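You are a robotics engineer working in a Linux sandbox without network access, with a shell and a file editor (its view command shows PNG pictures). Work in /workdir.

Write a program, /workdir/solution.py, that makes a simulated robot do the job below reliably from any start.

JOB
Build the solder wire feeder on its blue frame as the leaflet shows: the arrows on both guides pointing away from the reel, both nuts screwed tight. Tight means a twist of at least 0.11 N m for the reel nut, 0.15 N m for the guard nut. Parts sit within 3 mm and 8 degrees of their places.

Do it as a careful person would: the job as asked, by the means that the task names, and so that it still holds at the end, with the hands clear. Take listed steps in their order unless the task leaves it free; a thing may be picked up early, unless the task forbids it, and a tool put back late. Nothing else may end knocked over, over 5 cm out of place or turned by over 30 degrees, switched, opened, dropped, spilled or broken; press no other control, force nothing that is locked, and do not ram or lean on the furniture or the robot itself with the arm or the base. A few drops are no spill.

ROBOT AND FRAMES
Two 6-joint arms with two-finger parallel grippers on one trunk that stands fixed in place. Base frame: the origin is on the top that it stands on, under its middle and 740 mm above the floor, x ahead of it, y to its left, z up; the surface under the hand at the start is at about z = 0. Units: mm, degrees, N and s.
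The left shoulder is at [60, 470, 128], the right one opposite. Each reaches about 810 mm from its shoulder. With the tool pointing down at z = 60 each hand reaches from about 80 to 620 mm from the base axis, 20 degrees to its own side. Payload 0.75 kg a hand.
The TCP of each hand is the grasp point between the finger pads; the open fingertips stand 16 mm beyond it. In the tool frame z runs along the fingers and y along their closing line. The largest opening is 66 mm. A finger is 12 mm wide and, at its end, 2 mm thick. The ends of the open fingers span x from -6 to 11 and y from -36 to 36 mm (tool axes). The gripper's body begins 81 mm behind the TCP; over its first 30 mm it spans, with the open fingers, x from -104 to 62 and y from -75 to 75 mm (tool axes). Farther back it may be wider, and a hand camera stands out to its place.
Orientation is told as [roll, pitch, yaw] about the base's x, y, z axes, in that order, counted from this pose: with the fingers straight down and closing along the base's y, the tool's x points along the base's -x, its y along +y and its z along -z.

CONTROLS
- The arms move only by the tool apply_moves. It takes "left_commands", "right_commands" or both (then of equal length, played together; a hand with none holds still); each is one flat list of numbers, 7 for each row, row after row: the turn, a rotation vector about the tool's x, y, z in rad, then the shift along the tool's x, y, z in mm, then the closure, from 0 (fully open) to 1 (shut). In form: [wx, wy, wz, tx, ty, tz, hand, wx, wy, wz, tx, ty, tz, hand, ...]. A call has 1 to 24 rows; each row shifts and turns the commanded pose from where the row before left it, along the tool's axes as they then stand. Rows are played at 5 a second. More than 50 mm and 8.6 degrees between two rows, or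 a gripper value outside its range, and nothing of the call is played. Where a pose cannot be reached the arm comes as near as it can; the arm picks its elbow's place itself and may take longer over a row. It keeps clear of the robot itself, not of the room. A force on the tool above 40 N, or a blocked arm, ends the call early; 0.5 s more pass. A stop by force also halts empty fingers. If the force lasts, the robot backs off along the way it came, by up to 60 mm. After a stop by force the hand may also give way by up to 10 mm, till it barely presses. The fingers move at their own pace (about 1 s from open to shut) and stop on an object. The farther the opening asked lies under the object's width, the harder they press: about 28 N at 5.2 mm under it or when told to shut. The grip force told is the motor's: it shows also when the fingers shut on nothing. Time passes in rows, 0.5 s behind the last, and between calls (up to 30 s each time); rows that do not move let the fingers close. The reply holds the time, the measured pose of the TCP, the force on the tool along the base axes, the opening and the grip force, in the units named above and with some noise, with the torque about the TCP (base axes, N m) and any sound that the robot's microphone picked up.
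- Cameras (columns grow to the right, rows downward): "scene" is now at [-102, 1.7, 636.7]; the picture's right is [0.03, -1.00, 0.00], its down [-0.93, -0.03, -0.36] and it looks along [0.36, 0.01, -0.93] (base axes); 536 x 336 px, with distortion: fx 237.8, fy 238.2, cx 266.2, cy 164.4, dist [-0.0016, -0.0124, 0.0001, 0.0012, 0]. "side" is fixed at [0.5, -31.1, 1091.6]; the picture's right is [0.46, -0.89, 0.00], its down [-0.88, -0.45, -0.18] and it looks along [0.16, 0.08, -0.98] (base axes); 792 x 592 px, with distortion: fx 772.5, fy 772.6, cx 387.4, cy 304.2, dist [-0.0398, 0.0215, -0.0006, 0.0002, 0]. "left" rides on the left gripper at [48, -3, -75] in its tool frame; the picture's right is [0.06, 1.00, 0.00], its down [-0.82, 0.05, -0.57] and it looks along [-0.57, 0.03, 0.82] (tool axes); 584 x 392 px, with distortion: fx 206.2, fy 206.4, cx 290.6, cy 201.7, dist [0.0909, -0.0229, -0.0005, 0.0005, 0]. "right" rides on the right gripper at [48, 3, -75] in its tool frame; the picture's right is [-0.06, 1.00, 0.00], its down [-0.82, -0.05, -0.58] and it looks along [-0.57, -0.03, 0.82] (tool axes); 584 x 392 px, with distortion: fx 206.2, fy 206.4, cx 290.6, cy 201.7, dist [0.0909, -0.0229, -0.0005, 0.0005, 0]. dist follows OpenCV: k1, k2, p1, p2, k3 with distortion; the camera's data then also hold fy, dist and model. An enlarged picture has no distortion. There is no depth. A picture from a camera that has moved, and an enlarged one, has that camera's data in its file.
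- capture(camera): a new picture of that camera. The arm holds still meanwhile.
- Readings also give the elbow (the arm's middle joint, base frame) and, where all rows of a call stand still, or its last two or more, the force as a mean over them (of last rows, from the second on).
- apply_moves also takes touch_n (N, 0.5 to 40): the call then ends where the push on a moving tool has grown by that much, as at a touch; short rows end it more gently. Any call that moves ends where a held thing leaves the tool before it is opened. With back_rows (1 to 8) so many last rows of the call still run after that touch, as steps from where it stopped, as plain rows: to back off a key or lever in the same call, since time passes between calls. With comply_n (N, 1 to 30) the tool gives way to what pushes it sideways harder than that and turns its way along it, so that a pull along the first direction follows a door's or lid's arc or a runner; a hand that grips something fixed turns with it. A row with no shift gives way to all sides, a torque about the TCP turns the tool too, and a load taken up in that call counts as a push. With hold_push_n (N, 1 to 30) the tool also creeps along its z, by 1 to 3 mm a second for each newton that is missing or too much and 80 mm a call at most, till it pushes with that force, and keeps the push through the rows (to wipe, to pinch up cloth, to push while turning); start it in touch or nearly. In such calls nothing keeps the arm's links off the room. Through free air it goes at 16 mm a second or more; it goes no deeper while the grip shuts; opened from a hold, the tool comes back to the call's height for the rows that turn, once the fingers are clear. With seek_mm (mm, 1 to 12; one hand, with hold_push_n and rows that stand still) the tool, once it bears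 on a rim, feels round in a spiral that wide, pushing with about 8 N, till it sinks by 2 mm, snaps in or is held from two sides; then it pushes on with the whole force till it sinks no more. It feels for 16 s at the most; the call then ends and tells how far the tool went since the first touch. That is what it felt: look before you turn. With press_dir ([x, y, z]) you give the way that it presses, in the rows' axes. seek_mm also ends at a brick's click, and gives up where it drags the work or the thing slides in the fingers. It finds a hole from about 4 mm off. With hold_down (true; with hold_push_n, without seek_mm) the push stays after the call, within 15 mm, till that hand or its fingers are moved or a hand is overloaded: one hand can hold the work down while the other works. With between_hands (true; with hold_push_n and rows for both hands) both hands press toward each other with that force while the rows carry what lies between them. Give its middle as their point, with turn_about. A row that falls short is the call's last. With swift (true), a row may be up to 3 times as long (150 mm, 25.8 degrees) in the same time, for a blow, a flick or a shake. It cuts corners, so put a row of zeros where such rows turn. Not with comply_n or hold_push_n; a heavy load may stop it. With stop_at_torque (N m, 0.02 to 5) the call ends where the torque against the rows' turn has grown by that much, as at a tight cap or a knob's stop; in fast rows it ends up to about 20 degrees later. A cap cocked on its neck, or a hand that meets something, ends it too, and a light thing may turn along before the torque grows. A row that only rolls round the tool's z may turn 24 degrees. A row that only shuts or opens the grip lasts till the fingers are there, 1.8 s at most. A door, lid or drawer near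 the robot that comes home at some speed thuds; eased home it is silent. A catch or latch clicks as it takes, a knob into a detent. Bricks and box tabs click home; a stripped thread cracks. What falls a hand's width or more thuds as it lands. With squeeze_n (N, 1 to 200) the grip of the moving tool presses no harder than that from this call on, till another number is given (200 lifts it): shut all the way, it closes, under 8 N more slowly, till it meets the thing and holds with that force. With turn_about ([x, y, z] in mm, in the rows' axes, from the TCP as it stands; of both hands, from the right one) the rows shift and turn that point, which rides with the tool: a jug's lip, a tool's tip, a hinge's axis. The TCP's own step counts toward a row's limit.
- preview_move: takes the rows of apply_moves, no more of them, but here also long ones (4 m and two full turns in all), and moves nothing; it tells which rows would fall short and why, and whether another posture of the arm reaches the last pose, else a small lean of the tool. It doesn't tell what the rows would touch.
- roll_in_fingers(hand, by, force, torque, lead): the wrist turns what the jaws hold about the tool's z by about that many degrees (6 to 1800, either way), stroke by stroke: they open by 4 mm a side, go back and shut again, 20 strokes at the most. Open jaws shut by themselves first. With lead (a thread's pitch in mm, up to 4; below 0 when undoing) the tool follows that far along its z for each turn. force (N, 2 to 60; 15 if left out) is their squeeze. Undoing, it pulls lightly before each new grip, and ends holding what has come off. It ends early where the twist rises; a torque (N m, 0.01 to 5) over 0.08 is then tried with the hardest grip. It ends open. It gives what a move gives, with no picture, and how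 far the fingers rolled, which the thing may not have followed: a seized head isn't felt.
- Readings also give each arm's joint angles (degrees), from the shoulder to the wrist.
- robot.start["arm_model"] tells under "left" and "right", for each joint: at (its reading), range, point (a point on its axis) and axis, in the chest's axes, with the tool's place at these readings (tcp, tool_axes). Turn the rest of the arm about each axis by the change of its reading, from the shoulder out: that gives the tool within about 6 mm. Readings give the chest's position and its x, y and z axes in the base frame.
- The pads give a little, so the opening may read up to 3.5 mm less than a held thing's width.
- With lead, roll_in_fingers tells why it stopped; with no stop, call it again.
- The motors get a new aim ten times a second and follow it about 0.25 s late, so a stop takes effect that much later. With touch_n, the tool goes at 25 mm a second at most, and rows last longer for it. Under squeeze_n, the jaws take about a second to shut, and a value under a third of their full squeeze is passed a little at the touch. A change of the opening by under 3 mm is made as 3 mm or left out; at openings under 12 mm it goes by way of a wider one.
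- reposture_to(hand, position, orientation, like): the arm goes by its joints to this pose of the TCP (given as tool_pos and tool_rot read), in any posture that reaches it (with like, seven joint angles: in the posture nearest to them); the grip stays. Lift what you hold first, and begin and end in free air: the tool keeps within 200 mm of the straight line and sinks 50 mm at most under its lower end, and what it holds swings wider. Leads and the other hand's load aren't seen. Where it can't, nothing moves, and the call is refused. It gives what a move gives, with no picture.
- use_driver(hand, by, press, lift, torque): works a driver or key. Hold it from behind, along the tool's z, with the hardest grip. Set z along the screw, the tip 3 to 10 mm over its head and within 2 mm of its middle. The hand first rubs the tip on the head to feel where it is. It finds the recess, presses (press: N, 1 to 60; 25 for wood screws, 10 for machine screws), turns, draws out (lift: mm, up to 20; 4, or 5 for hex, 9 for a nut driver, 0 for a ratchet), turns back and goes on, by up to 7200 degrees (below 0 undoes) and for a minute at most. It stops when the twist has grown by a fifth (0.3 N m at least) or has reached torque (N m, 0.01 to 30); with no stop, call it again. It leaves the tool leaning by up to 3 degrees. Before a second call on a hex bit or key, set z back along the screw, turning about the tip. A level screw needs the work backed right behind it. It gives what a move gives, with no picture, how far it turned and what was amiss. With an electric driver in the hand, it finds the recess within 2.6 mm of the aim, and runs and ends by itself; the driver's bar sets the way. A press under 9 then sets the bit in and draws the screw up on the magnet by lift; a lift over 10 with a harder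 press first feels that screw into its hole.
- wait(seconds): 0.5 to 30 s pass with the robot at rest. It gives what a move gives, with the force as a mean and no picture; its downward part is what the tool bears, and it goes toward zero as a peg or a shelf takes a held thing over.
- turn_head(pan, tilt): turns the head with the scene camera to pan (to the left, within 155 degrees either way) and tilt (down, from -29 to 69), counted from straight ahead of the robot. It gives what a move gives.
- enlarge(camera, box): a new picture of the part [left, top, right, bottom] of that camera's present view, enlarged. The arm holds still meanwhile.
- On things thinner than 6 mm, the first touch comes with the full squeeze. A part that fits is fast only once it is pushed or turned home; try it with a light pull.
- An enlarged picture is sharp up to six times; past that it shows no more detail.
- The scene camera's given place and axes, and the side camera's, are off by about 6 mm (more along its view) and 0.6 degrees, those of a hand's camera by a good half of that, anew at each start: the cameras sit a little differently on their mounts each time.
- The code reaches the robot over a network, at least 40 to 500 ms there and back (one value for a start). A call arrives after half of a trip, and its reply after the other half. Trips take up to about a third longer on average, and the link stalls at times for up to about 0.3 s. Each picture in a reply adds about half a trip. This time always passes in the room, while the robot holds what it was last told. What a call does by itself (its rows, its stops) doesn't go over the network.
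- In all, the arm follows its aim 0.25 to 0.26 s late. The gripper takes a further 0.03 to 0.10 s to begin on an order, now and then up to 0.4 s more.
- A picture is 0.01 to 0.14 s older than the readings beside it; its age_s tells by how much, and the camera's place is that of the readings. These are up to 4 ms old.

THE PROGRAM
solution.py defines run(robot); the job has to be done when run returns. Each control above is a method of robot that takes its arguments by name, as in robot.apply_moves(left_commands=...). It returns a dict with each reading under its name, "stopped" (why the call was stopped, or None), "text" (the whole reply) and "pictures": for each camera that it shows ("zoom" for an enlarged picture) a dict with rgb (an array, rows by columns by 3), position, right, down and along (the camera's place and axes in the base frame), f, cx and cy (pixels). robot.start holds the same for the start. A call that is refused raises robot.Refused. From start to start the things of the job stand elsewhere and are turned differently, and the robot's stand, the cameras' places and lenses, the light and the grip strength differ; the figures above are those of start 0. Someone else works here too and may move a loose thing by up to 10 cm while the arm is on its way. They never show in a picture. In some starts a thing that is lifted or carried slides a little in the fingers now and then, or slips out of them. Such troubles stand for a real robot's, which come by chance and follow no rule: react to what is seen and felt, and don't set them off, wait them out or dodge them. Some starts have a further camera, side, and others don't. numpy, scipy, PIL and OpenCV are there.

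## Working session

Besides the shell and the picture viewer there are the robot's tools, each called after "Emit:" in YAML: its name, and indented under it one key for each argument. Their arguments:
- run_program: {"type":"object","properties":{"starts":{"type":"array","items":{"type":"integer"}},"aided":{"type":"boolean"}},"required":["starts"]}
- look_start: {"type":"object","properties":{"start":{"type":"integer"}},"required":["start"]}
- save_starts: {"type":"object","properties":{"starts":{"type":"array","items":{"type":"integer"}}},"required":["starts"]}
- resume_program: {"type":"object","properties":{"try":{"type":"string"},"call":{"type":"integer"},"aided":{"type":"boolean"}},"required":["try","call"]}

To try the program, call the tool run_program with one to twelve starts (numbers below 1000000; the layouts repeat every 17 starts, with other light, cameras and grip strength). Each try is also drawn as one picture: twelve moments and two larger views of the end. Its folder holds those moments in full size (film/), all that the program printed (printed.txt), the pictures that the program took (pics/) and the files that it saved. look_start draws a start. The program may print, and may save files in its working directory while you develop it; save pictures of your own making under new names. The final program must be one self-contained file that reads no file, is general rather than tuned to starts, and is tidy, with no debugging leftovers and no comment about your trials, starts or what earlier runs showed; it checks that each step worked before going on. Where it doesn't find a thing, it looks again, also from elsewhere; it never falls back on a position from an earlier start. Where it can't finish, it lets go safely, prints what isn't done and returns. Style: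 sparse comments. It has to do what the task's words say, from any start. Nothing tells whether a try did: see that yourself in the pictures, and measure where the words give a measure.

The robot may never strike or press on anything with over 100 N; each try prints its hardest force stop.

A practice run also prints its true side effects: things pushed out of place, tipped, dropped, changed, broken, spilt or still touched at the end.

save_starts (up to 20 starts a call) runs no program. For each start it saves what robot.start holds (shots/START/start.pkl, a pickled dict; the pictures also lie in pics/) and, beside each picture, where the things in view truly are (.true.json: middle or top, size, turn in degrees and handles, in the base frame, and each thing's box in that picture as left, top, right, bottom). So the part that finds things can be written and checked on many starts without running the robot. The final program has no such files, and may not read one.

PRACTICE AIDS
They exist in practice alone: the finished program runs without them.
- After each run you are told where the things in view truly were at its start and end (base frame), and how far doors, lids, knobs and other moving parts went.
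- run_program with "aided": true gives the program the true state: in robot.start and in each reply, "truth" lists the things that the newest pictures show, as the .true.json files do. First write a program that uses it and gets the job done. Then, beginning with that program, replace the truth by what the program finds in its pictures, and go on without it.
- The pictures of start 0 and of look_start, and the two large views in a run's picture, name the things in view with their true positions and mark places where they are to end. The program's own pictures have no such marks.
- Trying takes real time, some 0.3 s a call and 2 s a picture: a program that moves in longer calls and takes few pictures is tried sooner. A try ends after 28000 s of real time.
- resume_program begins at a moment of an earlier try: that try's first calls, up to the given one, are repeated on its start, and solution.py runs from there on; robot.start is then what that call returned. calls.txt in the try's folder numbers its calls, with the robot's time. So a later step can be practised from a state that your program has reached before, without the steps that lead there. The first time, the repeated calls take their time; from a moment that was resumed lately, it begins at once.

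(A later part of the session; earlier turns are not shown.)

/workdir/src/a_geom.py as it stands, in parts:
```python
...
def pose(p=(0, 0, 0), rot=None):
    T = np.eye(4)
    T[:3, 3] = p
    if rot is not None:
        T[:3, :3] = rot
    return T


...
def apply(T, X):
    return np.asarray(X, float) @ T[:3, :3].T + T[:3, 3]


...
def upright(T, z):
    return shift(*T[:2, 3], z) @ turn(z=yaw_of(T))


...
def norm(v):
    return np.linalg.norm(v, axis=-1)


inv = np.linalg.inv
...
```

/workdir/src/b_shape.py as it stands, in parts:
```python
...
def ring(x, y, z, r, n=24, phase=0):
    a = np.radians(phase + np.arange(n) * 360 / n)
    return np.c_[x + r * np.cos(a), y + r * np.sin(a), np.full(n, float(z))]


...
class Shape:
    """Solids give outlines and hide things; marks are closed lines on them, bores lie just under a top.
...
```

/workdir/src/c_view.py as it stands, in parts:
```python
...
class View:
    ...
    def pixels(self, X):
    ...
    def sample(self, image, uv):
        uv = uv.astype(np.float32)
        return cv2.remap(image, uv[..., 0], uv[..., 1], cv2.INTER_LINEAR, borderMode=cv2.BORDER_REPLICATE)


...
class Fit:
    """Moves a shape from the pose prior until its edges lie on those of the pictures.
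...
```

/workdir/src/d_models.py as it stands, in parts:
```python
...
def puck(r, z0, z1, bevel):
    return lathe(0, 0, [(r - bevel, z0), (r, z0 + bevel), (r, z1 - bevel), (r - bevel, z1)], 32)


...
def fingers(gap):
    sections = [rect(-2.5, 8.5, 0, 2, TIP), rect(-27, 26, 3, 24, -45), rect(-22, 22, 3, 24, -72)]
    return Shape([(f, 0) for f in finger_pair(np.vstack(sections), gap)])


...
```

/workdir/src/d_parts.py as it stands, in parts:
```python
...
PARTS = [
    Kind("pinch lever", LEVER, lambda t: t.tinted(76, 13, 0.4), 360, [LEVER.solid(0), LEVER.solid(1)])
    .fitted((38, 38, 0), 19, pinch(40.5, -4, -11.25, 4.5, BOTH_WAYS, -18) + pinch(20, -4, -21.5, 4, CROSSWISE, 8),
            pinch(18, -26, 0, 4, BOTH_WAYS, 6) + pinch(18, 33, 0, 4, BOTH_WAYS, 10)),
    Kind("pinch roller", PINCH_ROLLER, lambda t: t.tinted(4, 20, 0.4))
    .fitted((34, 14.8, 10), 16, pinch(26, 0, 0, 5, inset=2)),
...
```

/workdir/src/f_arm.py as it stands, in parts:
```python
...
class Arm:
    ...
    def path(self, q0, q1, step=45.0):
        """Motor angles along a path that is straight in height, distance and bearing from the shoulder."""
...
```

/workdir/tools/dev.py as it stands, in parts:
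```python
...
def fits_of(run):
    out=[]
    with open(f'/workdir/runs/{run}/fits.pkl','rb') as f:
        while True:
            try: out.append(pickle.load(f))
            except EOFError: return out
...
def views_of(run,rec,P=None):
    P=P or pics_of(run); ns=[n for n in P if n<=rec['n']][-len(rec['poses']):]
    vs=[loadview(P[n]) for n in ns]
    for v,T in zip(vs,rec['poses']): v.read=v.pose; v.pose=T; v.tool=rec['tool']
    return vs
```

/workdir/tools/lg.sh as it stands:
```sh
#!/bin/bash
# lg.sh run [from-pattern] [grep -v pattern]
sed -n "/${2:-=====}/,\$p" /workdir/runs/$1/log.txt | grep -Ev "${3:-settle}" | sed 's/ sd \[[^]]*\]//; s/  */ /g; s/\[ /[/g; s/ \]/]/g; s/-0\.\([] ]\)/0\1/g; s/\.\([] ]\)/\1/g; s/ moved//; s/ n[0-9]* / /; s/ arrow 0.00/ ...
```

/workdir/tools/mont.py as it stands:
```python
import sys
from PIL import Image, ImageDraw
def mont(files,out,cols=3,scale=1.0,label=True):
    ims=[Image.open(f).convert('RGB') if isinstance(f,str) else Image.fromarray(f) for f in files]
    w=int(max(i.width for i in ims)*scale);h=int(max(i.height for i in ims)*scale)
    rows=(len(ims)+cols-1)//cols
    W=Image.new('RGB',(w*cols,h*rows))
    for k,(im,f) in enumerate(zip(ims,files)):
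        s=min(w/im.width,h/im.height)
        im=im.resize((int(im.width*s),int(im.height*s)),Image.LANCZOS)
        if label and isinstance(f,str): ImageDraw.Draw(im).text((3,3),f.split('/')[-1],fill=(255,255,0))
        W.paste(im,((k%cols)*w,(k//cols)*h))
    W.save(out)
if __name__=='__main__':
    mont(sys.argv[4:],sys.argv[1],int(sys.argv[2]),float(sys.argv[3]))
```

```bash
cd /workdir; cp -r src src_bak2; for s in 0 1 3 12; do echo "--- $s"; W=190 tools/lg.sh 023_start$s "===== guard nut" "settle|survey|parked|unseen|refine|spot|held|centre [0-9]|sink|frame |gripped|pressed|released|preview|plan| in \[|down" | sed -n '/sweep/,$p' | grep -Ev "check (cork|wire)|=====" | awk '/stroke/{l=$0} /nut \[/{n=$0} /STOP|tighten|check|sweep|seat|TROUBLE/{if(/STOP/&&!s){print l; print n}; s=/STOP|tighten/; print}' | sed 's/stopped in row//; s/ hand): the torque grew.*one//' ; done
```

```text
--- 0
[671 696] sweep [-59 151] -49
[752 827] stroke -58 151 [116.5 -1.7 100.2] Tz 0.06 F [-1.3 -8.1 5.5] gap 24.3
[756 832] nut [0.1 -1 -0.8 0.9 0.3 -124.9]
[760 839] STOP  8 (right [-1.3 2.2 1.3 0.8 0 -123.9]
[769 852] STOP  10 (right [0.3 -3.1 1.5 0.4 0.2 -31.9]
[769 852] tighten 0.07 -58 -42 Tz -0.16 F [-0.1 2.4 1.3] gap 24.7
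[774 855] check guard nut 0.68 [0.4 0 0.6 -0.1 0 0]
[832 905] seat [-0.2 -0.2 1.1 -0.5 -1.9 -0.1]
[885 950] seat [0.5 0.4 -0.1 0.6 0 0.1]
[931 985] seat [0 -0.1 7.2 0.1 -0.7 -0.3]
[933 985] sweep [-160 150] -130
[983 1086] stroke -160 150 [184.5 91.9 103.2] Tz 0.09 F [-1.4 2 9.9] gap 33.0
[987 1092] nut [-0.7 -0.5 0 0.8 -0.2 178.6]
[990 1095] STOP  3 (left [-2.4 -0.3 -0.6 0.1 -0.4 69.9]
[1001 1106] STOP  3 (left [-1.2 -3.4 -7 0.6 0.7 -45.6]
[1001 1106] tighten 0.07 -159 -156 Tz -0.25 F [-0.1 0.1 -1.8] gap 33.0
[1006 1109] check reel nut 0.62 [-0.4 -0.2 -1 0.5 2.2 0]
--- 1
[526 664] sweep [-151 159] 119
[578 772] stroke -151 158 [279.8 12.9 96.6] Tz 0.08 F [-1.6 -1.6 5.4] gap 24.4
[582 777] nut [-0.4 -1 -0.8 1.4 0.7 -135.7]
[586 787] STOP  24 (right [-2.5 3.6 4.8 0 -0.4 -13.7]
[599 806] STOP  8 (right [-2 -2.6 -7.8 0.7 0.5 -35.2]
[599 806] tighten 0.07 -151 -136 Tz -0.16 F [-0.5 -1.2 -0.5] gap 24.6
[604 810] check guard nut 0.56 [-0.3 -0.4 -0.9 0.7 -0.4 0]
[657 869] seat [-0.4 0 0.9 -0.2 -2.5 0.1]
[711 930] seat [-0.2 0.1 -0.2 0.1 0.2 0]
[760 982] seat [0.1 -0.2 7 -0.2 -0.5 -0.1]
[762 982] sweep [-153 157] 127
[809 1091] stroke -153 156 [190.1 95.4 103.4] Tz 0.05 F [-0.3 -1 8.8] gap 33.0
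[813 1097] nut [0.6 1.2 0.6 0.7 0.3 86.3]
[818 1108] STOP  24 (left [1 -0.4 1.7 0.2 -0.2 -30.1]
[828 1124] STOP  8 (left [2.1 0.2 -4.4 0.1 0.1 -35.5]
[828 1124] tighten 0.07 -153 -139 Tz -0.03 F [-0.5 1.1 -1.5] gap 32.5
[833 1127] check reel nut 0.63 [0.2 0.7 -0.6 -0.2 0.3 0]
--- 3
[563 595] sweep [-159 151] -89
[612 691] stroke -159 150 [254.4 -53 99.9] Tz 0.05 F [0.1 0.2 1.2] gap 24.4
[616 696] nut [0.9 0.4 -0.5 0.9 2.1 10.9]
[619 701] STOP  8 (right [-0.4 0.6 3.1 -0.6 -0.3 138.1]
[630 716] STOP  11 (right [1.2 -1.7 -7.2 0.7 0.5 -29.4]
[630 716] tighten 0.07 -159 -140 Tz -0.09 F [-1.6 -0.7 -3.5] gap 24.1
[635 718] check guard nut 0.60 [0.4 0.2 -0.9 0.2 0.8 0]
[728 802] seat [0.6 0.8 0.6 0 -2.6 -0.1]
[819 878] seat [0.5 0.2 0.1 0.1 -0.3 0]
[840 887] TROUBLE no hand gets at the reel nut
[854 898] check reel nut 0.07 [-0.6 -0.1 4.5 0.8 -2.9 0]
[857 902] check reel nut 0.06 [0.1 -0.5 -1.5 2.6 0.4 0]
[860 906] check reel nut 0.07 [0 0.3 -0.9 -1.4 0.2 0]
[930 967] seat [0.3 -0.4 7.1 0.2 -0.6 0.1]
[932 967] sweep [-157 153] 33
[985 1062] stroke -156 153 [374.8 -58.5 100.8] Tz 0.05 F [1.9 1.6 4.5] gap 32.8
[989 1067] nut [-0.2 0.5 0.3 0 0.4 -5.5]
[993 1074] STOP  16 (right [-0.7 2.6 4.9 0.5 -0.3 -123.5]
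[1005 1086] STOP  3 (right [2.2 -1.9 -8 0.6 1 -44.1]
[1005 1086] tighten 0.07 -156 -151 Tz -0.04 F [-1.2 -1.4 0.3] gap 31.9
[1010 1089] check reel nut 0.57 [1.1 -0.1 -1.2 0.1 -0.5 0]
--- 12
[600 626] sweep [-154 156] 66
[651 729] stroke -154 156 [178.3 106 99.3] Tz 0.1 F [0.3 -2.1 7.8] gap 24.4
[655 734] nut [-1.2 -1.3 -0.9 -2.3 -0.9 173.2]
[660 744] STOP  20 (left [0.1 2.7 0.9 -0.2 -0.1 -73.6]
[669 758] STOP  13 (left [3.4 -1.6 -3.1 0.3 0.7 -26.2]
[669 758] tighten 0.07 -153 -130 Tz -0.26 F [-0.1 1.7 -0.6] gap 24.2
[674 760] check guard nut 0.61 [-0.1 -0.1 -0.7 -0.1 -0.8 0]
[726 800] seat [0.2 -0.2 0.5 0 -1.6 0.5]
[784 848] seat [0.2 0.1 0.2 0.1 -0.6 -0.2]
[832 881] seat [0.2 -0.1 7.2 -0.3 -0.3 -0.4]
[834 881] sweep [-152 158] -112
[884 992] stroke -151 158 [248.2 203.9 101.3] Tz 0.09 F [-1.9 0.1 8.5] gap 32.8
[888 997] nut [-0.4 -0.5 0.3 -0.6 -0.3 -172.2]
[891 1002] STOP  5 (left [-1.1 1 -0.8 -0.3 0 98.7]
[901 1013] STOP  9 (left [-1.3 -2.4 -5.3 0.7 0 -35.2]
[901 1013] tighten 0.07 -151 -137 Tz -0.27 F [0.1 0.1 1.5] gap 31.8
[906 1016] check reel nut 0.62 [0.6 -0.5 0.6 0.4 -0.1 0]
```

```bash
cd /workdir && W=150 tools/lg.sh 023_start0 "===== drive" "settle|survey|parked|unseen|centre [0-9]|spot|refine" | sed '/===== inlet/,$d' | head -120
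```

```text
[171 216] ===== drive roller
[186 223] plan left g2 cost 13.9 q6 [-12, -93] 
[197 247] gripped gap 24.7 of 26, [-3.1 5.4 0.2]
[199 248] held 0.55 [-1.3 0 2.3 0.4 -4.8 0] gap 24.7
[201 253] held 0.53 [-0.2 -0.1 0.4 0 -0.8 -0.1] gap 24.7
[202 253] frame 0.55/0.52 [4.2 -1.2 0.3 0.3 0.1 0.5]
[204 254] held 0.55 [-0.1 0 0.1 0.1 -0.1 -0.3] gap 24.7
[205 254] frame 0.51/0.49 [0 0 0.1 0.3 0.2 0]
[207 256] held 0.54 [0 0 0 -0.1 -0.3 0] gap 24.7
[208 256] frame 0.51/0.46 [0.2 -0.4 -0.1 -0.1 0.1 0]
[211 260] sink 6.3 -> 2.5 F [0.6 -1.2 0.9]
[212 260] sink 2.5 -> -1.2 F [0.3 -2.4 5]
[212 260] in [-0.7 1.8 10.3 0.2 0.2 0] F [0.3 -2.4 5]
[213 260] held 0.54 [0 0 0 -0.1 0 -0.2] gap 24.7
[214 262] sink 10.3 -> 10.1 F [-0.3 -1.5 11.2]
[214 262] down [-1.2 2.4 10.1 0.5 0.5 0] F [-0.3 -1.5 11.2]
[215 263] sink 10.1 -> 9.9 F [-0.2 -0.6 11.8]
[215 263] down [-1.5 2.6 9.9 0.8 0.7 -0.2] F [-0.2 -0.6 11.8]
[216 265] sink 9.9 -> 9.9 F [-0.3 0.3 16.2]
[216 265] down [-1.6 2.7 9.9 0.9 1 0.1] F [-0.3 0.3 16.2]
[217 265] held 0.53 [1.2 0.2 -1.4 0.3 -2.5 1] gap 24.5
[218 265] frame 0.51/0.46 [0.1 0.1 0.3 0 0 -0.1]
[218 265] seat [-2 2.4 11.3 2.2 -1.1 -0.9]
[222 268] held 0.56 [0.1 0 -0.1 -0.1 -0.4 0.7] gap 24.5
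[223 268] frame 0.52/0.48 [-0.2 0.1 -0.2 0.1 0 0]
[228 273] sink 5.6 -> 1.1 F [-0.3 -1.6 1.4]
[229 274] sink 1.1 -> 0.5 F [-0.5 1.3 1.4]
[229 274] in [-0.7 0.3 12 -0.1 0 0] F [-0.5 1.3 1.4]
[230 274] held 0.56 [0 0 -0.1 0 0 0.7] gap 24.5
[231 276] sink 12.1 -> 10.3 F [-0.6 -1.3 8.9]
[232 277] sink 10.3 -> 10.2 F [-2.7 0.3 12.8]
[232 277] down [0.1 2 10.3 0.2 0 -0.2] F [-2.7 0.3 12.8]
[233 278] sink 10.2 -> 9.9 F [-3.3 1.3 13.1]
[233 278] down [0.3 2.1 9.9 0.3 0.1 -0.2] F [-3.3 1.3 13.1]
[234 279] sink 9.9 -> 9.3 F [-3.1 2.9 15.7]
[234 279] down [0.8 2.5 9.3 0.4 0.2 -0.2] F [-3.1 2.9 15.7]
[235 279] held 0.58 [-1.2 -0.1 0.9 -0.1 2.4 0.5] gap 24.5
[236 279] frame 0.48/0.43 [0.1 -0.1 0.2 0 0 0]
[236 279] seat [1.3 2.7 8.1 -1.2 2 -0.6]
[239 282] held 0.56 [-0.4 0.1 0.4 -0.1 0.7 0.2] gap 24.5
[240 282] frame 0.48/0.43 [0 0.2 -0.4 0 0 0]
[248 290] sink 5.3 -> 2.1 F [-0.6 2 -1.2]
[249 291] sink 2.1 -> 0.4 F [-0.5 2.2 1.3]
[249 291] in [0 -0.2 11.9 -0.2 -0.1 0.1] F [-0.5 2.2 1.3]
[250 291] held 0.55 [0 0 0 -0.2 0.2 0.4] gap 24.5
[251 292] sink 11.9 -> 10.6 F [-1.3 -1.4 7.2]
[251 292] down [-0.7 0.8 10.6 0.1 0.4 0.2] F [-1.3 -1.4 7.2]
[252 294] sink 10.6 -> 10.3 F [-0.7 -0.2 11.6]
[252 294] down [-1.5 1.4 10.3 0.3 0.5 0.2] F [-0.7 -0.2 11.6]
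[253 295] sink 10.3 -> 10.1 F [-1 0.4 13.6]
[253 295] down [-2 2 10.1 0.5 0.7 0.1] F [-1 0.4 13.6]
[254 295] held 0.56 [0.9 0.1 -1.2 -0.1 -1.8 0.6] gap 24.5
[255 295] frame 0.52/0.47 [0.2 -0.3 0.3 -0.1 0 0]
[255 295] seat [-2.5 1.3 11.2 1.8 -0.6 -0.6]
[259 298] held 0.58 [0.1 0.1 -0.1 0 -0.2 0.4] gap 24.3
[260 298] frame 0.50/0.45 [-0.2 0.4 0 0 0 0]
[262 301] sink 8.6 -> 7.0 F [0.4 0 1.2]
[263 302] sink 7.0 -> 5.2 F [0.1 -1.6 1.1]
[264 303] sink 5.2 -> 3.4 F [-0.7 -0.2 1.4]
[265 304] sink 3.4 -> 1.6 F [-1.1 -0.7 1.4]
[265 304] in [-0.1 1.5 13.1 0.3 0.1 0] F [-1.1 -0.7 1.4]
[266 304] held 0.57 [0 0 -0.1 0 0 0.4] gap 24.3
[269 306] held 0.59 [0 0 0 0 -0.1 0.4] gap 24.3
[270 306] frame 0.49/0.44 [-0.1 -0.2 0.2 0 0 0]
[272 309] sink 8.5 -> 6.1 F [0.2 2 0.5]
[273 310] sink 6.1 -> 4.1 F [0.3 -1.2 2.1]
[274 311] sink 4.1 -> 1.1 F [0.5 -1.8 1.4]
[275 312] sink 1.1 -> 0.5 F [-0.6 5.7 -0.6]
[275 312] in [0.8 0.4 12 0.1 0.2 -0.2] F [-0.6 5.7 -0.6]
[276 312] held 0.59 [0 0 -0.1 0 0.1 0.4] gap 24.3
[277 313] sink 12.1 -> 10.2 F [-0.7 -2.5 6.1]
[278 314] sink 10.2 -> 10.2 F [-2 -1.4 5.4]
[278 314] down [0.7 1.1 10.2 0.3 0.4 -0.5] F [-2 -1.4 5.4]
[279 316] sink 10.2 -> 9.9 F [-2 -0.6 9.8]
[279 316] down [0.6 1.5 9.9 0.4 0.6 -0.2] F [-2 -0.6 9.8]
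[280 317] sink 9.9 -> 8.9 F [-2.5 0.4 10.4]
[280 317] down [0.7 2.4 8.9 0.7 0.7 -0.1] F [-2.5 0.4 10.4]
[281 317] held 0.56 [-0.8 -0.1 0.6 -0.1 1.5 0.1] gap 24.3
[282 317] frame 0.49/0.44 [0.1 0.1 0 0 0 0]
[282 317] seat [1.1 2.6 8.2 -0.3 1.9 -0.2]
[285 320] held 0.57 [-0.1 0.1 0.1 0.1 -0.1 -0.1] gap 24.3
[286 320] frame 0.52/0.47 [-0.1 -0.1 -0.1 0.1 0 0]
[292 326] sink 6.4 -> 3.5 F [-1 -0.1 0.2]
[293 327] sink 3.5 -> 0.9 F [0.6 -1.3 2.1]
[294 328] sink 0.9 -> -0.1 F [-0.4 5.8 -1.1]
[294 328] in [-0.4 0.2 11.4 0.1 0 0.1] F [-0.4 5.8 -1.1]
[295 328] held 0.56 [0 0 0 -0.1 0.2 0.3] gap 24.3
[296 329] sink 11.4 -> 10.6 F [-0.4 -4.3 7.9]
[296 329] down [-1 1 10.7 0.4 0.4 -0.3] F [-0.4 -4.3 7.9]
[297 330] sink 10.6 -> 10.6 F [0.3 -2.8 11.6]
[297 330] down [-1.2 1.2 10.7 0.4 0.5 -0.2] F [0.3 -2.8 11.6]
[298 332] sink 10.6 -> 10.3 F [-0.8 0 14.3]
[298 332] down [-1.6 1.5 10.3 0.6 0.7 -0.2] F [-0.8 0 14.3]
[299 332] held 0.60 [0.6 0 -0.9 0 -1.3 0.3] gap 24.3
[300 332] frame 0.51/0.46 [0.2 0.2 -0.1 -0.1 0 0]
[300 332] seat [-1.5 1.3 11.4 1.4 -0.1 -0.5]
[301 333] TROUBLE the drive roller does not go on
[304 338] held 0.59 [0.1 0 0 0.2 -0.3 0] gap 24.3
[306 341] sink 7.9 -> -3.3 F [-3.3 7.3 0]
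[307 341] sink -3.3 -> -3.5 F [-1.6 1.6 -0.3]
[307 341] put down [-0.6 -0.1 -3.4 -0.5 0.2 0] [-1.6 1.6 -0.3]
[309 343] released z 20.2 F [-3.4 6.6 -0.4]
[325 351] plan left g1 cost 14.0 q6 [23, 68] 
[334 373] gripped gap 24.7 of 26, [1.4 -2.7 6.7]
[337 375] held 0.57 [-0.6 0 -2.3 -0.2 0.1 0] gap 24.7
[338 377] STOP stopped in row 5 (left hand): the held thing left the tool; the commanded pose is now the measured one [-82.3 46.3 20.9 -2.7 1.9 17.9]
[338 377] LOST [242 19 149] 0.0
[338 377] TROUBLE the drive roller slipped out of the fingers
[353 384] plan left g2 cost 14.2 q6 [-25, -92] 
[362 406] gripped gap 24.7 of 26, [-1.5 3.2 3.8]
[365 408] held 0.62 [-1.2 0.1 -1.6 0.2 -0.3 0.4] gap 24.7
[367 412] held 0.60 [0 0 1.7 0 0.7 1.5] gap 24.5
[368 412] frame 0.58/0.53 [-0.4 0.2 0.2 0.2 0.1 0]
[370 414] held 0.67 [0 0 0 0 0.2 0.9] gap 24.5
[371 414] frame 0.57/0.55 [0.3 -0.5 0.3 0.3 0.1 -0.1]
[373 415] held 0.67 [0 0 -0.1 -0.1 -0.1 0.3] gap 24.5
[374 415] frame 0.56/0.51 [0 -0.1 -0.1 0 0 0]
[378 420] sink 6.8 -> 4.4 F [0.7 -0.5 1.6]
[379 421] sink 4.4 -> 1.7 F [0.5 -1.2 2]
[380 422] sink 1.7 -> -0.6 F [1.1 -2.7 1.3]
```

```bash
cd /workdir && W=150 tools/lg.sh 023_start3 "===== pinch lever" "settle|parked|unseen|centre [0-9]|sink" | sed '/===== pinch roller/,$d' | head -50; echo; W=150 tools/lg.sh 023_start12 "===== inlet" "settle|parked|unseen|centre [0-9]|sink" | head -12;  W=150 tools/lg.sh 023_start12 "===== roller guard" "settle|parked|unseen|centre [0-9]|sink" | head -22; python3 /tmp/t21.py 023_start0:199 023_start0:370 023_start12:211 2>&1 | tail -3; cat /tmp/t21.py
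```

```text
[58 90] ===== pinch lever
[73 97] plan left g0 cost -2.3 q6 [-100, -13] to [171 10]
[75 120] spot [(1.1, array([1., -20., -3]))]
[77 122] refine 0.58 [-0.5 -0.4 1.9 -0.1 0 -0.1] z -0.8
[79 123] refine 0.57 [0.1 0.4 0.2 0.1 0 -0.1] z -0.7
[82 126] gripped gap 39.5 of 40.5, [0 0 5.1]
[84 127] held 0.54 [0.7 0.2 -0.4 -1.2 0.5 -0.1] gap 39.5
[87 132] held 0.54 [0.1 0 0 -0.4 0.1 0] gap 39.5
[90 135] put down [1.3 0.3 -0.1 0 -0.5 0.1] [-0.4 4.7 2.4]
[92 137] released z 20.1 F [1.5 -2.9 1.2]
[106 144] survey pinch lever 1.12 [164 17 0] -89
[108 144] plan right g1 cost 8.4 q6 [-13, 23] 
[110 165] spot [(1.05, array([-1., -2., -2]))]
[112 167] refine 0.20 [1.3 1.5 -4.7 0 0 4.3] z -6.5
[112 167] TROUBLE the pinch lever is not where it was
[125 174] survey pinch lever 0.97 [245 11 0] -62
[127 174] plan right g0 cost 12.6 q6 [130, -157] 
[129 193] spot [(1.07, array([-5., -2., -2]))]
[131 195] refine 0.66 [-0.4 0 1.4 -0.5 0.2 0.2] z -0.8
[134 197] refine 0.65 [-0.3 0 0.1 -0.5 0.2 -0.1] z -0.6
[138 201] gripped gap 39.6 of 40.5, [-1.2 -2.1 2.3]
[141 202] held 0.65 [0.4 0.1 -0.8 0.9 0 0.3] gap 39.6
[144 212] held 0.55 [0 0.4 2.8 0 27 0.6] gap 39.5
[145 212] frame 0.46/0.38 [0.9 -9.1 -0.5 -0.8 -0.1 1.4]
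[145 212] TROUBLE the pinch lever needs another grip
[148 221] held 0.55 [0.1 -0.3 -1.3 0.5 0.9 -0.8] gap 39.5
[151 224] put down [1.8 0.8 1 0.2 -0.7 0.4] [0.4 -3.2 11.7]
[153 226] released z 21.8 F [-0.1 0.5 -0.3]
[169 233] plan right g0 cost 11.4 q6 [29, -157] 
[171 251] spot [(1.07, array([3., 1., -1]))]
[173 253] refine 0.52 [-0.4 0.6 0.9 -0.5 -0.2 0.2] z -0.4
[175 254] refine 0.50 [-0.1 0.1 -0.2 -0.7 -0.4 -0.2] z -0.6
[179 258] gripped gap 39.6 of 40.5, [0.1 4.1 0]
[181 259] held 0.50 [-0.1 0 0.1 1.2 0.2 0] gap 39.6
[183 266] held 0.63 [0 0 -0.4 -0.1 0.5 0.1] gap 39.6
[184 266] frame 0.44/0.33 [-0.2 -0.2 0.4 -0.3 0.1 0.2]
[186 268] held 0.61 [0 -0.1 0 0.1 0.1 0.2] gap 39.6
[187 268] frame 0.50/0.36 [0.5 -0.4 0.2 0 0.4 -0.2]
[189 270] held 0.59 [0 0.2 0 -0.5 0.2 -0.3] gap 39.6
[190 270] frame 0.51/0.34 [0.1 -0.2 -0.3 0 -0.2 0]
[193 275] in [-0.1 -0.4 13.1 0 -0.2 0] F [0.8 0.5 1.7]
[194 275] held 0.60 [0 0.1 0 0 0.8 0] gap 39.6
[197 278] down [-0.2 -0.2 -0.4 -0.1 -0.1 0.2] F [0.6 -0.7 8.9]
[198 278] held 0.56 [0 0.2 0 -0.1 0.3 -0.2] gap 39.6
[199 278] frame 0.58/0.46 [0.2 -0.2 0.2 0 -0.1 0]
[199 278] seat [-0.5 0.2 -0.6 0 0.3 0.4]
[201 280] released z 50.7 F [0.2 1 0.5]
[204 281] frame 0.56/0.40 [-0.1 0.4 -0.2 -0.1 0.1 -0.2]
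[204 281] check pinch lever 0.65 [0 0 -0.7 -0.7 0.3 0.1]

[244 282] ===== inlet guide
[259 288] plan right g2 cost 32.8 q6 [-42, 17] to [160 -50]
[261 304] spot [(1.16, array([3., 102., 0]))]
[261 304] TROUBLE the inlet guide lies otherwise than was thought
[276 310] plan right g1 cost 20.3 q6 [-69, 17] to [160 -50]
[278 327] spot [(1.32, array([-1., -0., -1]))]
[280 329] refine 0.77 [0.2 -0.3 2.1 0.1 0 0.2] z 1.5 arrow 0.20
[282 330] refine 0.70 [0.2 -0.2 0.1 0 0 0] z 1.6 arrow 0.20
[285 333] gripped gap 29.2 of 30, [0.7 -0.4 4.5]
[287 334] held 0.73 [-0.1 0.3 0.7 -0.3 0.1 0.1] gap 29.2
[290 338] held 0.77 [-0.3 -0.1 0.8 0.1 0.4 0] gap 29.2
[293 341] put down [-1.2 0.3 -0.1 0.1 0.1 -0.1] [-1.1 -0.8 10.1]
[398 439] ===== roller guard
[413 446] plan right g1 cost 21.9 q6 [-39, 1] to [331 17]
[415 460] spot [(1.03, array([8., 5., -1]))]
[417 462] refine 0.68 [0 -0.4 1.2 -0.3 -0.4 0.6] z 0.3
[419 464] refine 0.68 [0.3 0.1 0.1 0 0.2 0] z 0.4
[423 468] gripped gap 17.4 of 18, [0.8 -0.3 5.2]
[425 469] held 0.59 [-0.4 0.3 -0.3 -0.1 -0.5 -0.2] gap 17.4
[426 470] STOP stopped in row 4 (right hand): the held thing left the tool; the commanded pose is now the measured one [196.3 -151.5 5.8 -0.2 0.2 -17]
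[426 470] LOST [354 -239 150] 0.0
[426 470] TROUBLE the roller guard slipped out of the fingers
[439 475] survey roller guard 1.01 [344 -241 0] -111
[441 475] plan right g1 cost 22.0 q6 [-30, 1] to [331 17]
[443 488] spot [(1.06, array([8., 5., -2]))]
[445 490] refine 0.68 [0.3 -0.9 1.7 -0.3 -0.5 0.6] z 0.2
[448 493] refine 0.66 [0.2 -0.1 0.3 -0.1 0.1 0] z 0.5
[451 496] gripped gap 17.4 of 18, [1.4 1.8 4.4]
[453 497] held 0.58 [-0.7 0.3 -0.4 0.4 -0.4 0] gap 17.4
[456 501] held 0.64 [0.1 0.1 0 0 0 -0.1] gap 17.4
[459 504] put down [-0.9 0.9 0 0.1 0.2 -0.1] [3.3 5.5 3.7]
[461 506] released z 21.5 F [-1.2 -0.5 -0.5]
[477 513] plan left g0 cost 12.0 q6 [-60, -18] 
[479 527] spot [(1.0, array([-1., -1., 0]))]
    r=[r for r in fits_of(run) if r['n']==n and r['tag'] in('held','refine','check')][0]; v=views_of(run,r)[0]; k=K[r['kind']]
      ~~~~~~~~~~~~~~~~~~~~~~~~~~~~~~~~~~~~~~~~~~~~~~~~~~~~~~~~~~~~~~~~~~~~~~~~~~~~~~~^^^
IndexError: list index out of range
exec(open('/workdir/tools/dev.py').read())
K={k.name:k for k in PARTS}
ims=[]
for run,n in [(a.split(':')[0],int(a.split(':')[1])) for a in sys.argv[1:]]:
    r=[r for r in fits_of(run) if r['n']==n and r['tag'] in('held','refine','check')][0]; v=views_of(run,r)[0]; k=K[r['kind']]
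    uv=v.pixels(apply(r['T'][0],k.shape.points)); c=(uv.min(0)+uv.max(0))/2; h=np.ptp(uv,axis=0).max()/2+14
    crop=[max(c[0]-h,0),max(c[1]-h,0),c[0]+h,c[1]+h]
    if os.environ.get('G'): v.rgb=255*(v.rgb/255)**float(os.environ['G'])
    im=draw(v,[(k.shape,r['T'][0],[(fingers(round(r['gap'])),r['tool'],1.5)])],scale=250/h,crop=crop)
    ims.append(cv2.resize(im,(500,500)))
Image.fromarray(np.hstack(ims)).save('/tmp/m.png')
```

```bash
cd /workdir && python3 /tmp/t21.py 023_start0:199 023_start0:370 022_start12:211 2>&1 | tail -3
```

```text
(no output)
```

View /tmp/m.png

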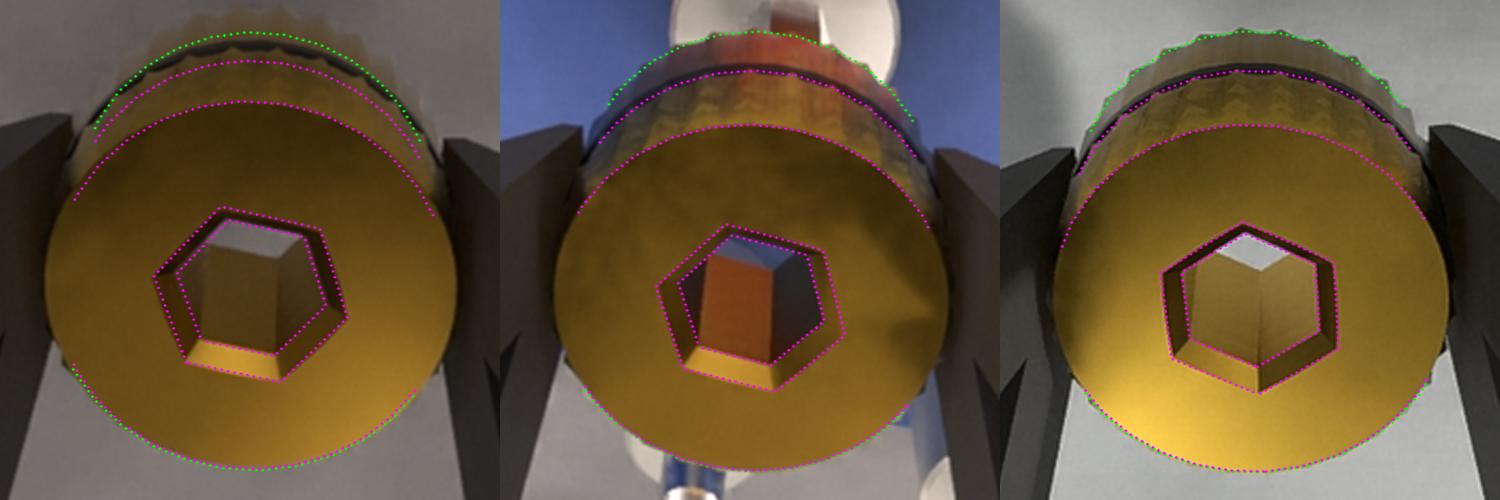

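```bash
cd /workdir && cat > /tmp/t22.py <<'EOF'
exec(open('/workdir/tools/dev.py').read())
import glob
K={k.name:k for k in PARTS}; k=K['drive roller']
top=Shape([(puck(12.95,0,16,.25),0)],[(ring(0,0,16,6.35,6),1),(ring(0,0,16,12.7,32),1)],[(ring(0,0,14.8,4.95,6),1)])
zs=np.arange(-2,15,.2)
for run in sorted(glob.glob('runs/02[23]_*')):
    run=os.path.basename(run)
    for r in fits_of(run):
        if r['kind']!='drive roller' or r['tag'] not in('refine',): continue
        v=views_of(run,r)[0]; T=r['T'][0]; T=upright(T,T[2,3])
        f=Fit(top,[v],T,[2,2,3,.05,.05,5],others=[(fingers(round(r['gap'])),r['tool'],1.5)],reach=(1.5,.7,.4)); T=f.pose
        eye=apply(inv(T),v.pose[:3,3]); a0=np.arctan2(eye[1],eye[0]); a=a0+np.radians(np.linspace(-35,35,50))
        X=np.stack([12.8*np.cos(a)+0*zs[:,None],12.8*np.sin(a)+0*zs[:,None],zs[:,None]+0*a],-1)
        col=v.sample(v.smooth,v.pixels(apply(T,X))).mean(1); g=np.gradient(col.mean(-1))
        m=(zs>4)&(zs<11); gg=norm(np.gradient(col,axis=0))
        print(run,r['n'],f"{f.score:.2f} z {T[2,3]:.1f} was {r['T'][0][2,3]:.1f} view {np.degrees(np.arctan2(norm(eye[:2]),eye[2])):.0f} d {norm(eye):.0f} lower {zs[m][g[m].argmin()]:.1f} upper {zs[m][g[m].argmax()]:.1f} bottom {zs[zs<3][gg[zs<3].argmax()]:.1f}")
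EOF
python3 /tmp/t22.py
```

```text
022_start0 201 0.58 z -2.7 was -3.4 view 18 d 146 lower 5.2 upper 7.4 bottom -0.8
022_start0 203 0.61 z -2.3 was -2.6 view 21 d 126 lower 5.4 upper 7.6 bottom -0.6
022_start1 230 0.60 z -2.8 was -3.6 view 19 d 147 lower 5.4 upper 7.6 bottom -0.4
022_start1 233 0.58 z -2.4 was -3.0 view 22 d 125 lower 5.6 upper 7.8 bottom -0.0
022_start12 174 0.69 z -1.7 was -2.6 view 18 d 150 lower 5.4 upper 7.6 bottom -0.0
022_start12 176 0.69 z -1.0 was -1.5 view 22 d 125 lower 5.8 upper 7.8 bottom -0.0
022_start12 204 0.73 z -1.5 was -2.4 view 17 d 151 lower 5.2 upper 7.6 bottom -0.0
022_start12 206 0.74 z -1.2 was -1.7 view 22 d 127 lower 5.6 upper 7.8 bottom -0.0
022_start12 238 0.57 z -2.3 was -3.2 view 18 d 144 lower 5.2 upper 7.4 bottom -0.2
022_start12 240 0.64 z -1.7 was -2.3 view 22 d 119 lower 5.6 upper 7.6 bottom -0.2
022_start2 231 0.51 z -1.1 was -1.9 view 18 d 138 lower 5.2 upper 7.6 bottom -0.4
022_start2 235 0.58 z -0.9 was -1.3 view 22 d 116 lower 5.6 upper 7.8 bottom -0.2
022_start3 215 0.65 z -1.9 was -2.5 view 19 d 138 lower 5.4 upper 7.6 bottom -0.4
022_start3 217 0.73 z -1.1 was -1.6 view 23 d 113 lower 5.6 upper 7.8 bottom -0.2
022_start5 240 0.53 z -2.2 was -3.5 view 17 d 139 lower 5.0 upper 7.4 bottom -0.4
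022_start5 242 0.50 z -1.8 was -2.4 view 21 d 115 lower 5.4 upper 7.6 bottom -0.2
022_start5 274 0.63 z -2.3 was -3.1 view 18 d 142 lower 5.2 upper 7.6 bottom -0.0
022_start5 276 0.69 z -1.5 was -2.0 view 22 d 119 lower 5.6 upper 7.8 bottom -0.0
023_start0 190 0.55 z -2.9 was -3.6 view 18 d 148 lower 5.2 upper 7.4 bottom -0.6
023_start0 194 0.55 z -2.4 was -2.9 view 21 d 125 lower 5.4 upper 7.6 bottom -0.6
023_start0 329 0.59 z -2.8 was -3.8 view 18 d 148 lower 5.2 upper 7.4 bottom -0.6
023_start0 331 0.56 z -2.2 was -2.6 view 21 d 125 lower 5.4 upper 7.6 bottom -0.4
023_start0 357 0.55 z -3.1 was -3.9 view 18 d 152 lower 5.0 upper 7.4 bottom -0.8
023_start0 359 0.56 z -2.4 was -3.0 view 20 d 125 lower 5.2 upper 7.6 bottom -0.6
023_start1 222 0.01 z -6.4 was -6.2 view 17 d 153 lower 8.2 upper 10.0 bottom 0.2
023_start1 241 0.68 z -2.8 was -3.7 view 19 d 149 lower 5.2 upper 7.6 bottom -0.2
023_start1 243 0.65 z -2.4 was -3.0 view 22 d 125 lower 5.6 upper 7.8 bottom -0.2
023_start12 174 0.68 z -1.7 was -2.7 view 18 d 152 lower 5.4 upper 7.6 bottom -0.2
023_start12 176 0.70 z -1.3 was -1.7 view 23 d 125 lower 5.8 upper 7.8 bottom -0.0
023_start12 210 0.59 z -1.7 was -2.5 view 18 d 140 lower 5.2 upper 7.4 bottom -0.2
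023_start12 213 0.65 z -1.6 was -2.2 view 21 d 121 lower 5.6 upper 7.6 bottom -0.2
023_start3 287 0.68 z -2.5 was -4.3 view 4 d 144 lower 11.0 upper 4.2 bottom 3.0
023_start3 289 0.71 z -2.0 was -3.3 view 5 d 116 lower 11.0 upper 4.2 bottom 3.0
023_start3 322 0.51 z -2.7 was -3.4 view 19 d 141 lower 5.2 upper 7.8 bottom -0.2
023_start3 324 0.62 z -2.4 was -2.9 view 22 d 114 lower 5.6 upper 7.6 bottom -0.2
```

```bash
cd /workdir && sed -i 's/ring(0,0,16,6.35,6)/ring(0,0,16,6.25,6)/; s/ring(0,0,16,12.7,32)/ring(0,0,16,12.47,32)/; s/14.8,4.95,6/14.8,4.87,6/; s/puck(12.95,0,16,.25)/puck(12.5,0,16,.05)/' /tmp/t22.py && python3 /tmp/t22.py | awk 'NR%3==0'; python3 tools/bias.py 022 023 | cut -c1-170
```

```text
022_start1 230 0.60 z -0.7 was -3.6 view 19 d 145 lower 6.4 upper 8.8 bottom 0.8
022_start12 176 0.69 z 0.7 was -1.5 view 22 d 123 lower 6.6 upper 8.6 bottom 1.2
022_start12 238 0.56 z -0.2 was -3.2 view 18 d 142 lower 6.6 upper 8.6 bottom 1.2
022_start2 235 0.57 z 0.8 was -1.3 view 22 d 114 lower 6.6 upper 8.6 bottom 0.8
022_start5 240 0.53 z -0.2 was -3.5 view 17 d 137 lower 6.4 upper 8.6 bottom 1.0
022_start5 276 0.68 z 0.1 was -2.0 view 22 d 117 lower 6.6 upper 8.8 bottom 1.0
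023_start0 329 0.59 z -0.6 was -3.8 view 18 d 145 lower 6.2 upper 8.6 bottom 0.8
023_start0 359 0.55 z -0.6 was -3.0 view 20 d 123 lower 6.4 upper 8.6 bottom 0.6
023_start1 243 0.65 z -0.6 was -3.0 view 22 d 123 lower 6.4 upper 8.6 bottom 0.8
023_start12 210 0.59 z 0.4 was -2.5 view 17 d 137 lower 6.4 upper 8.6 bottom 1.4
023_start3 289 0.71 z -0.2 was -3.3 view 5 d 114 lower 6.8 upper 11.0 bottom 2.6
pinch lever      n10 tool xy,up [-0.1  0.3 -0.6] [0.2 0.3 0.6] seat xy [0.1 0.2] [0.3 0.2] tilt [-0.4  0. ] [0.7 0.4]
pinch roller     n11 tool xy,up [-0.1  0.2  0.2] [0.4 0.4 2.4] seat xy [0.3 0.2] [0.4 0.3] tilt [0.1 0.1] [0.2 0.2]
drive roller     n20 tool xy,up [-0.9  0.1 -0.4] [1.5 1.4 5.4] seat xy [0.4 0.5] [1.2 1.7] tilt [-0.1 -0.3] [0.6 4.2]
inlet guide      n10 tool xy,up [ 0.2 -0.1  0.9] [0.1 0.2 0.2] seat xy [-0. -0.] [0.2 0.2] tilt [0.1 0.1] [0.2 0.2]
outlet guide     n10 tool xy,up [0.  0.2 0.3] [0.2 0.4 0.4] seat xy [0.1 0.4] [0.2 0.1] tilt [ 0.1 -0. ] [0.2 0.2]
roller guard     n10 tool xy,up [-0.1  0.1  0.1] [0.4 0.2 0.5] seat xy [ 0.2 -0. ] [0.4 0.2] tilt [-0.1  0.2] [0.5 0.3]
guard nut        n10 tool xy,up [-0.7  0.1  5. ] [0.4 0.6 1.3] seat xy [ 0.2 -0.7] [0.4 0.5] tilt [-0.2  0.6] [0.5 0.2]
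cork brake disc  n4 tool xy,up [0.1 0.  1.1] [0.4 0.2 0.2] seat xy [0.1 0.1] [0.4 0.2] tilt [ 0.2 -2.2] [0.2 0.4]
wire reel        n4 tool xy,up [-0.2  0.2  0.2] [0.3 0.2 0.2] seat xy [0.1 0. ] [0.3 0.3] tilt [-0.1 -0.2] [0.2 0.3]
reel nut         n4 tool xy,up [-0.  -0.2  7.3] [0.1 0.2 0.1] seat xy [-0.1  0.2] [0.1 0.1] tilt [-0.  -0.4] [0.2 0.2]
```

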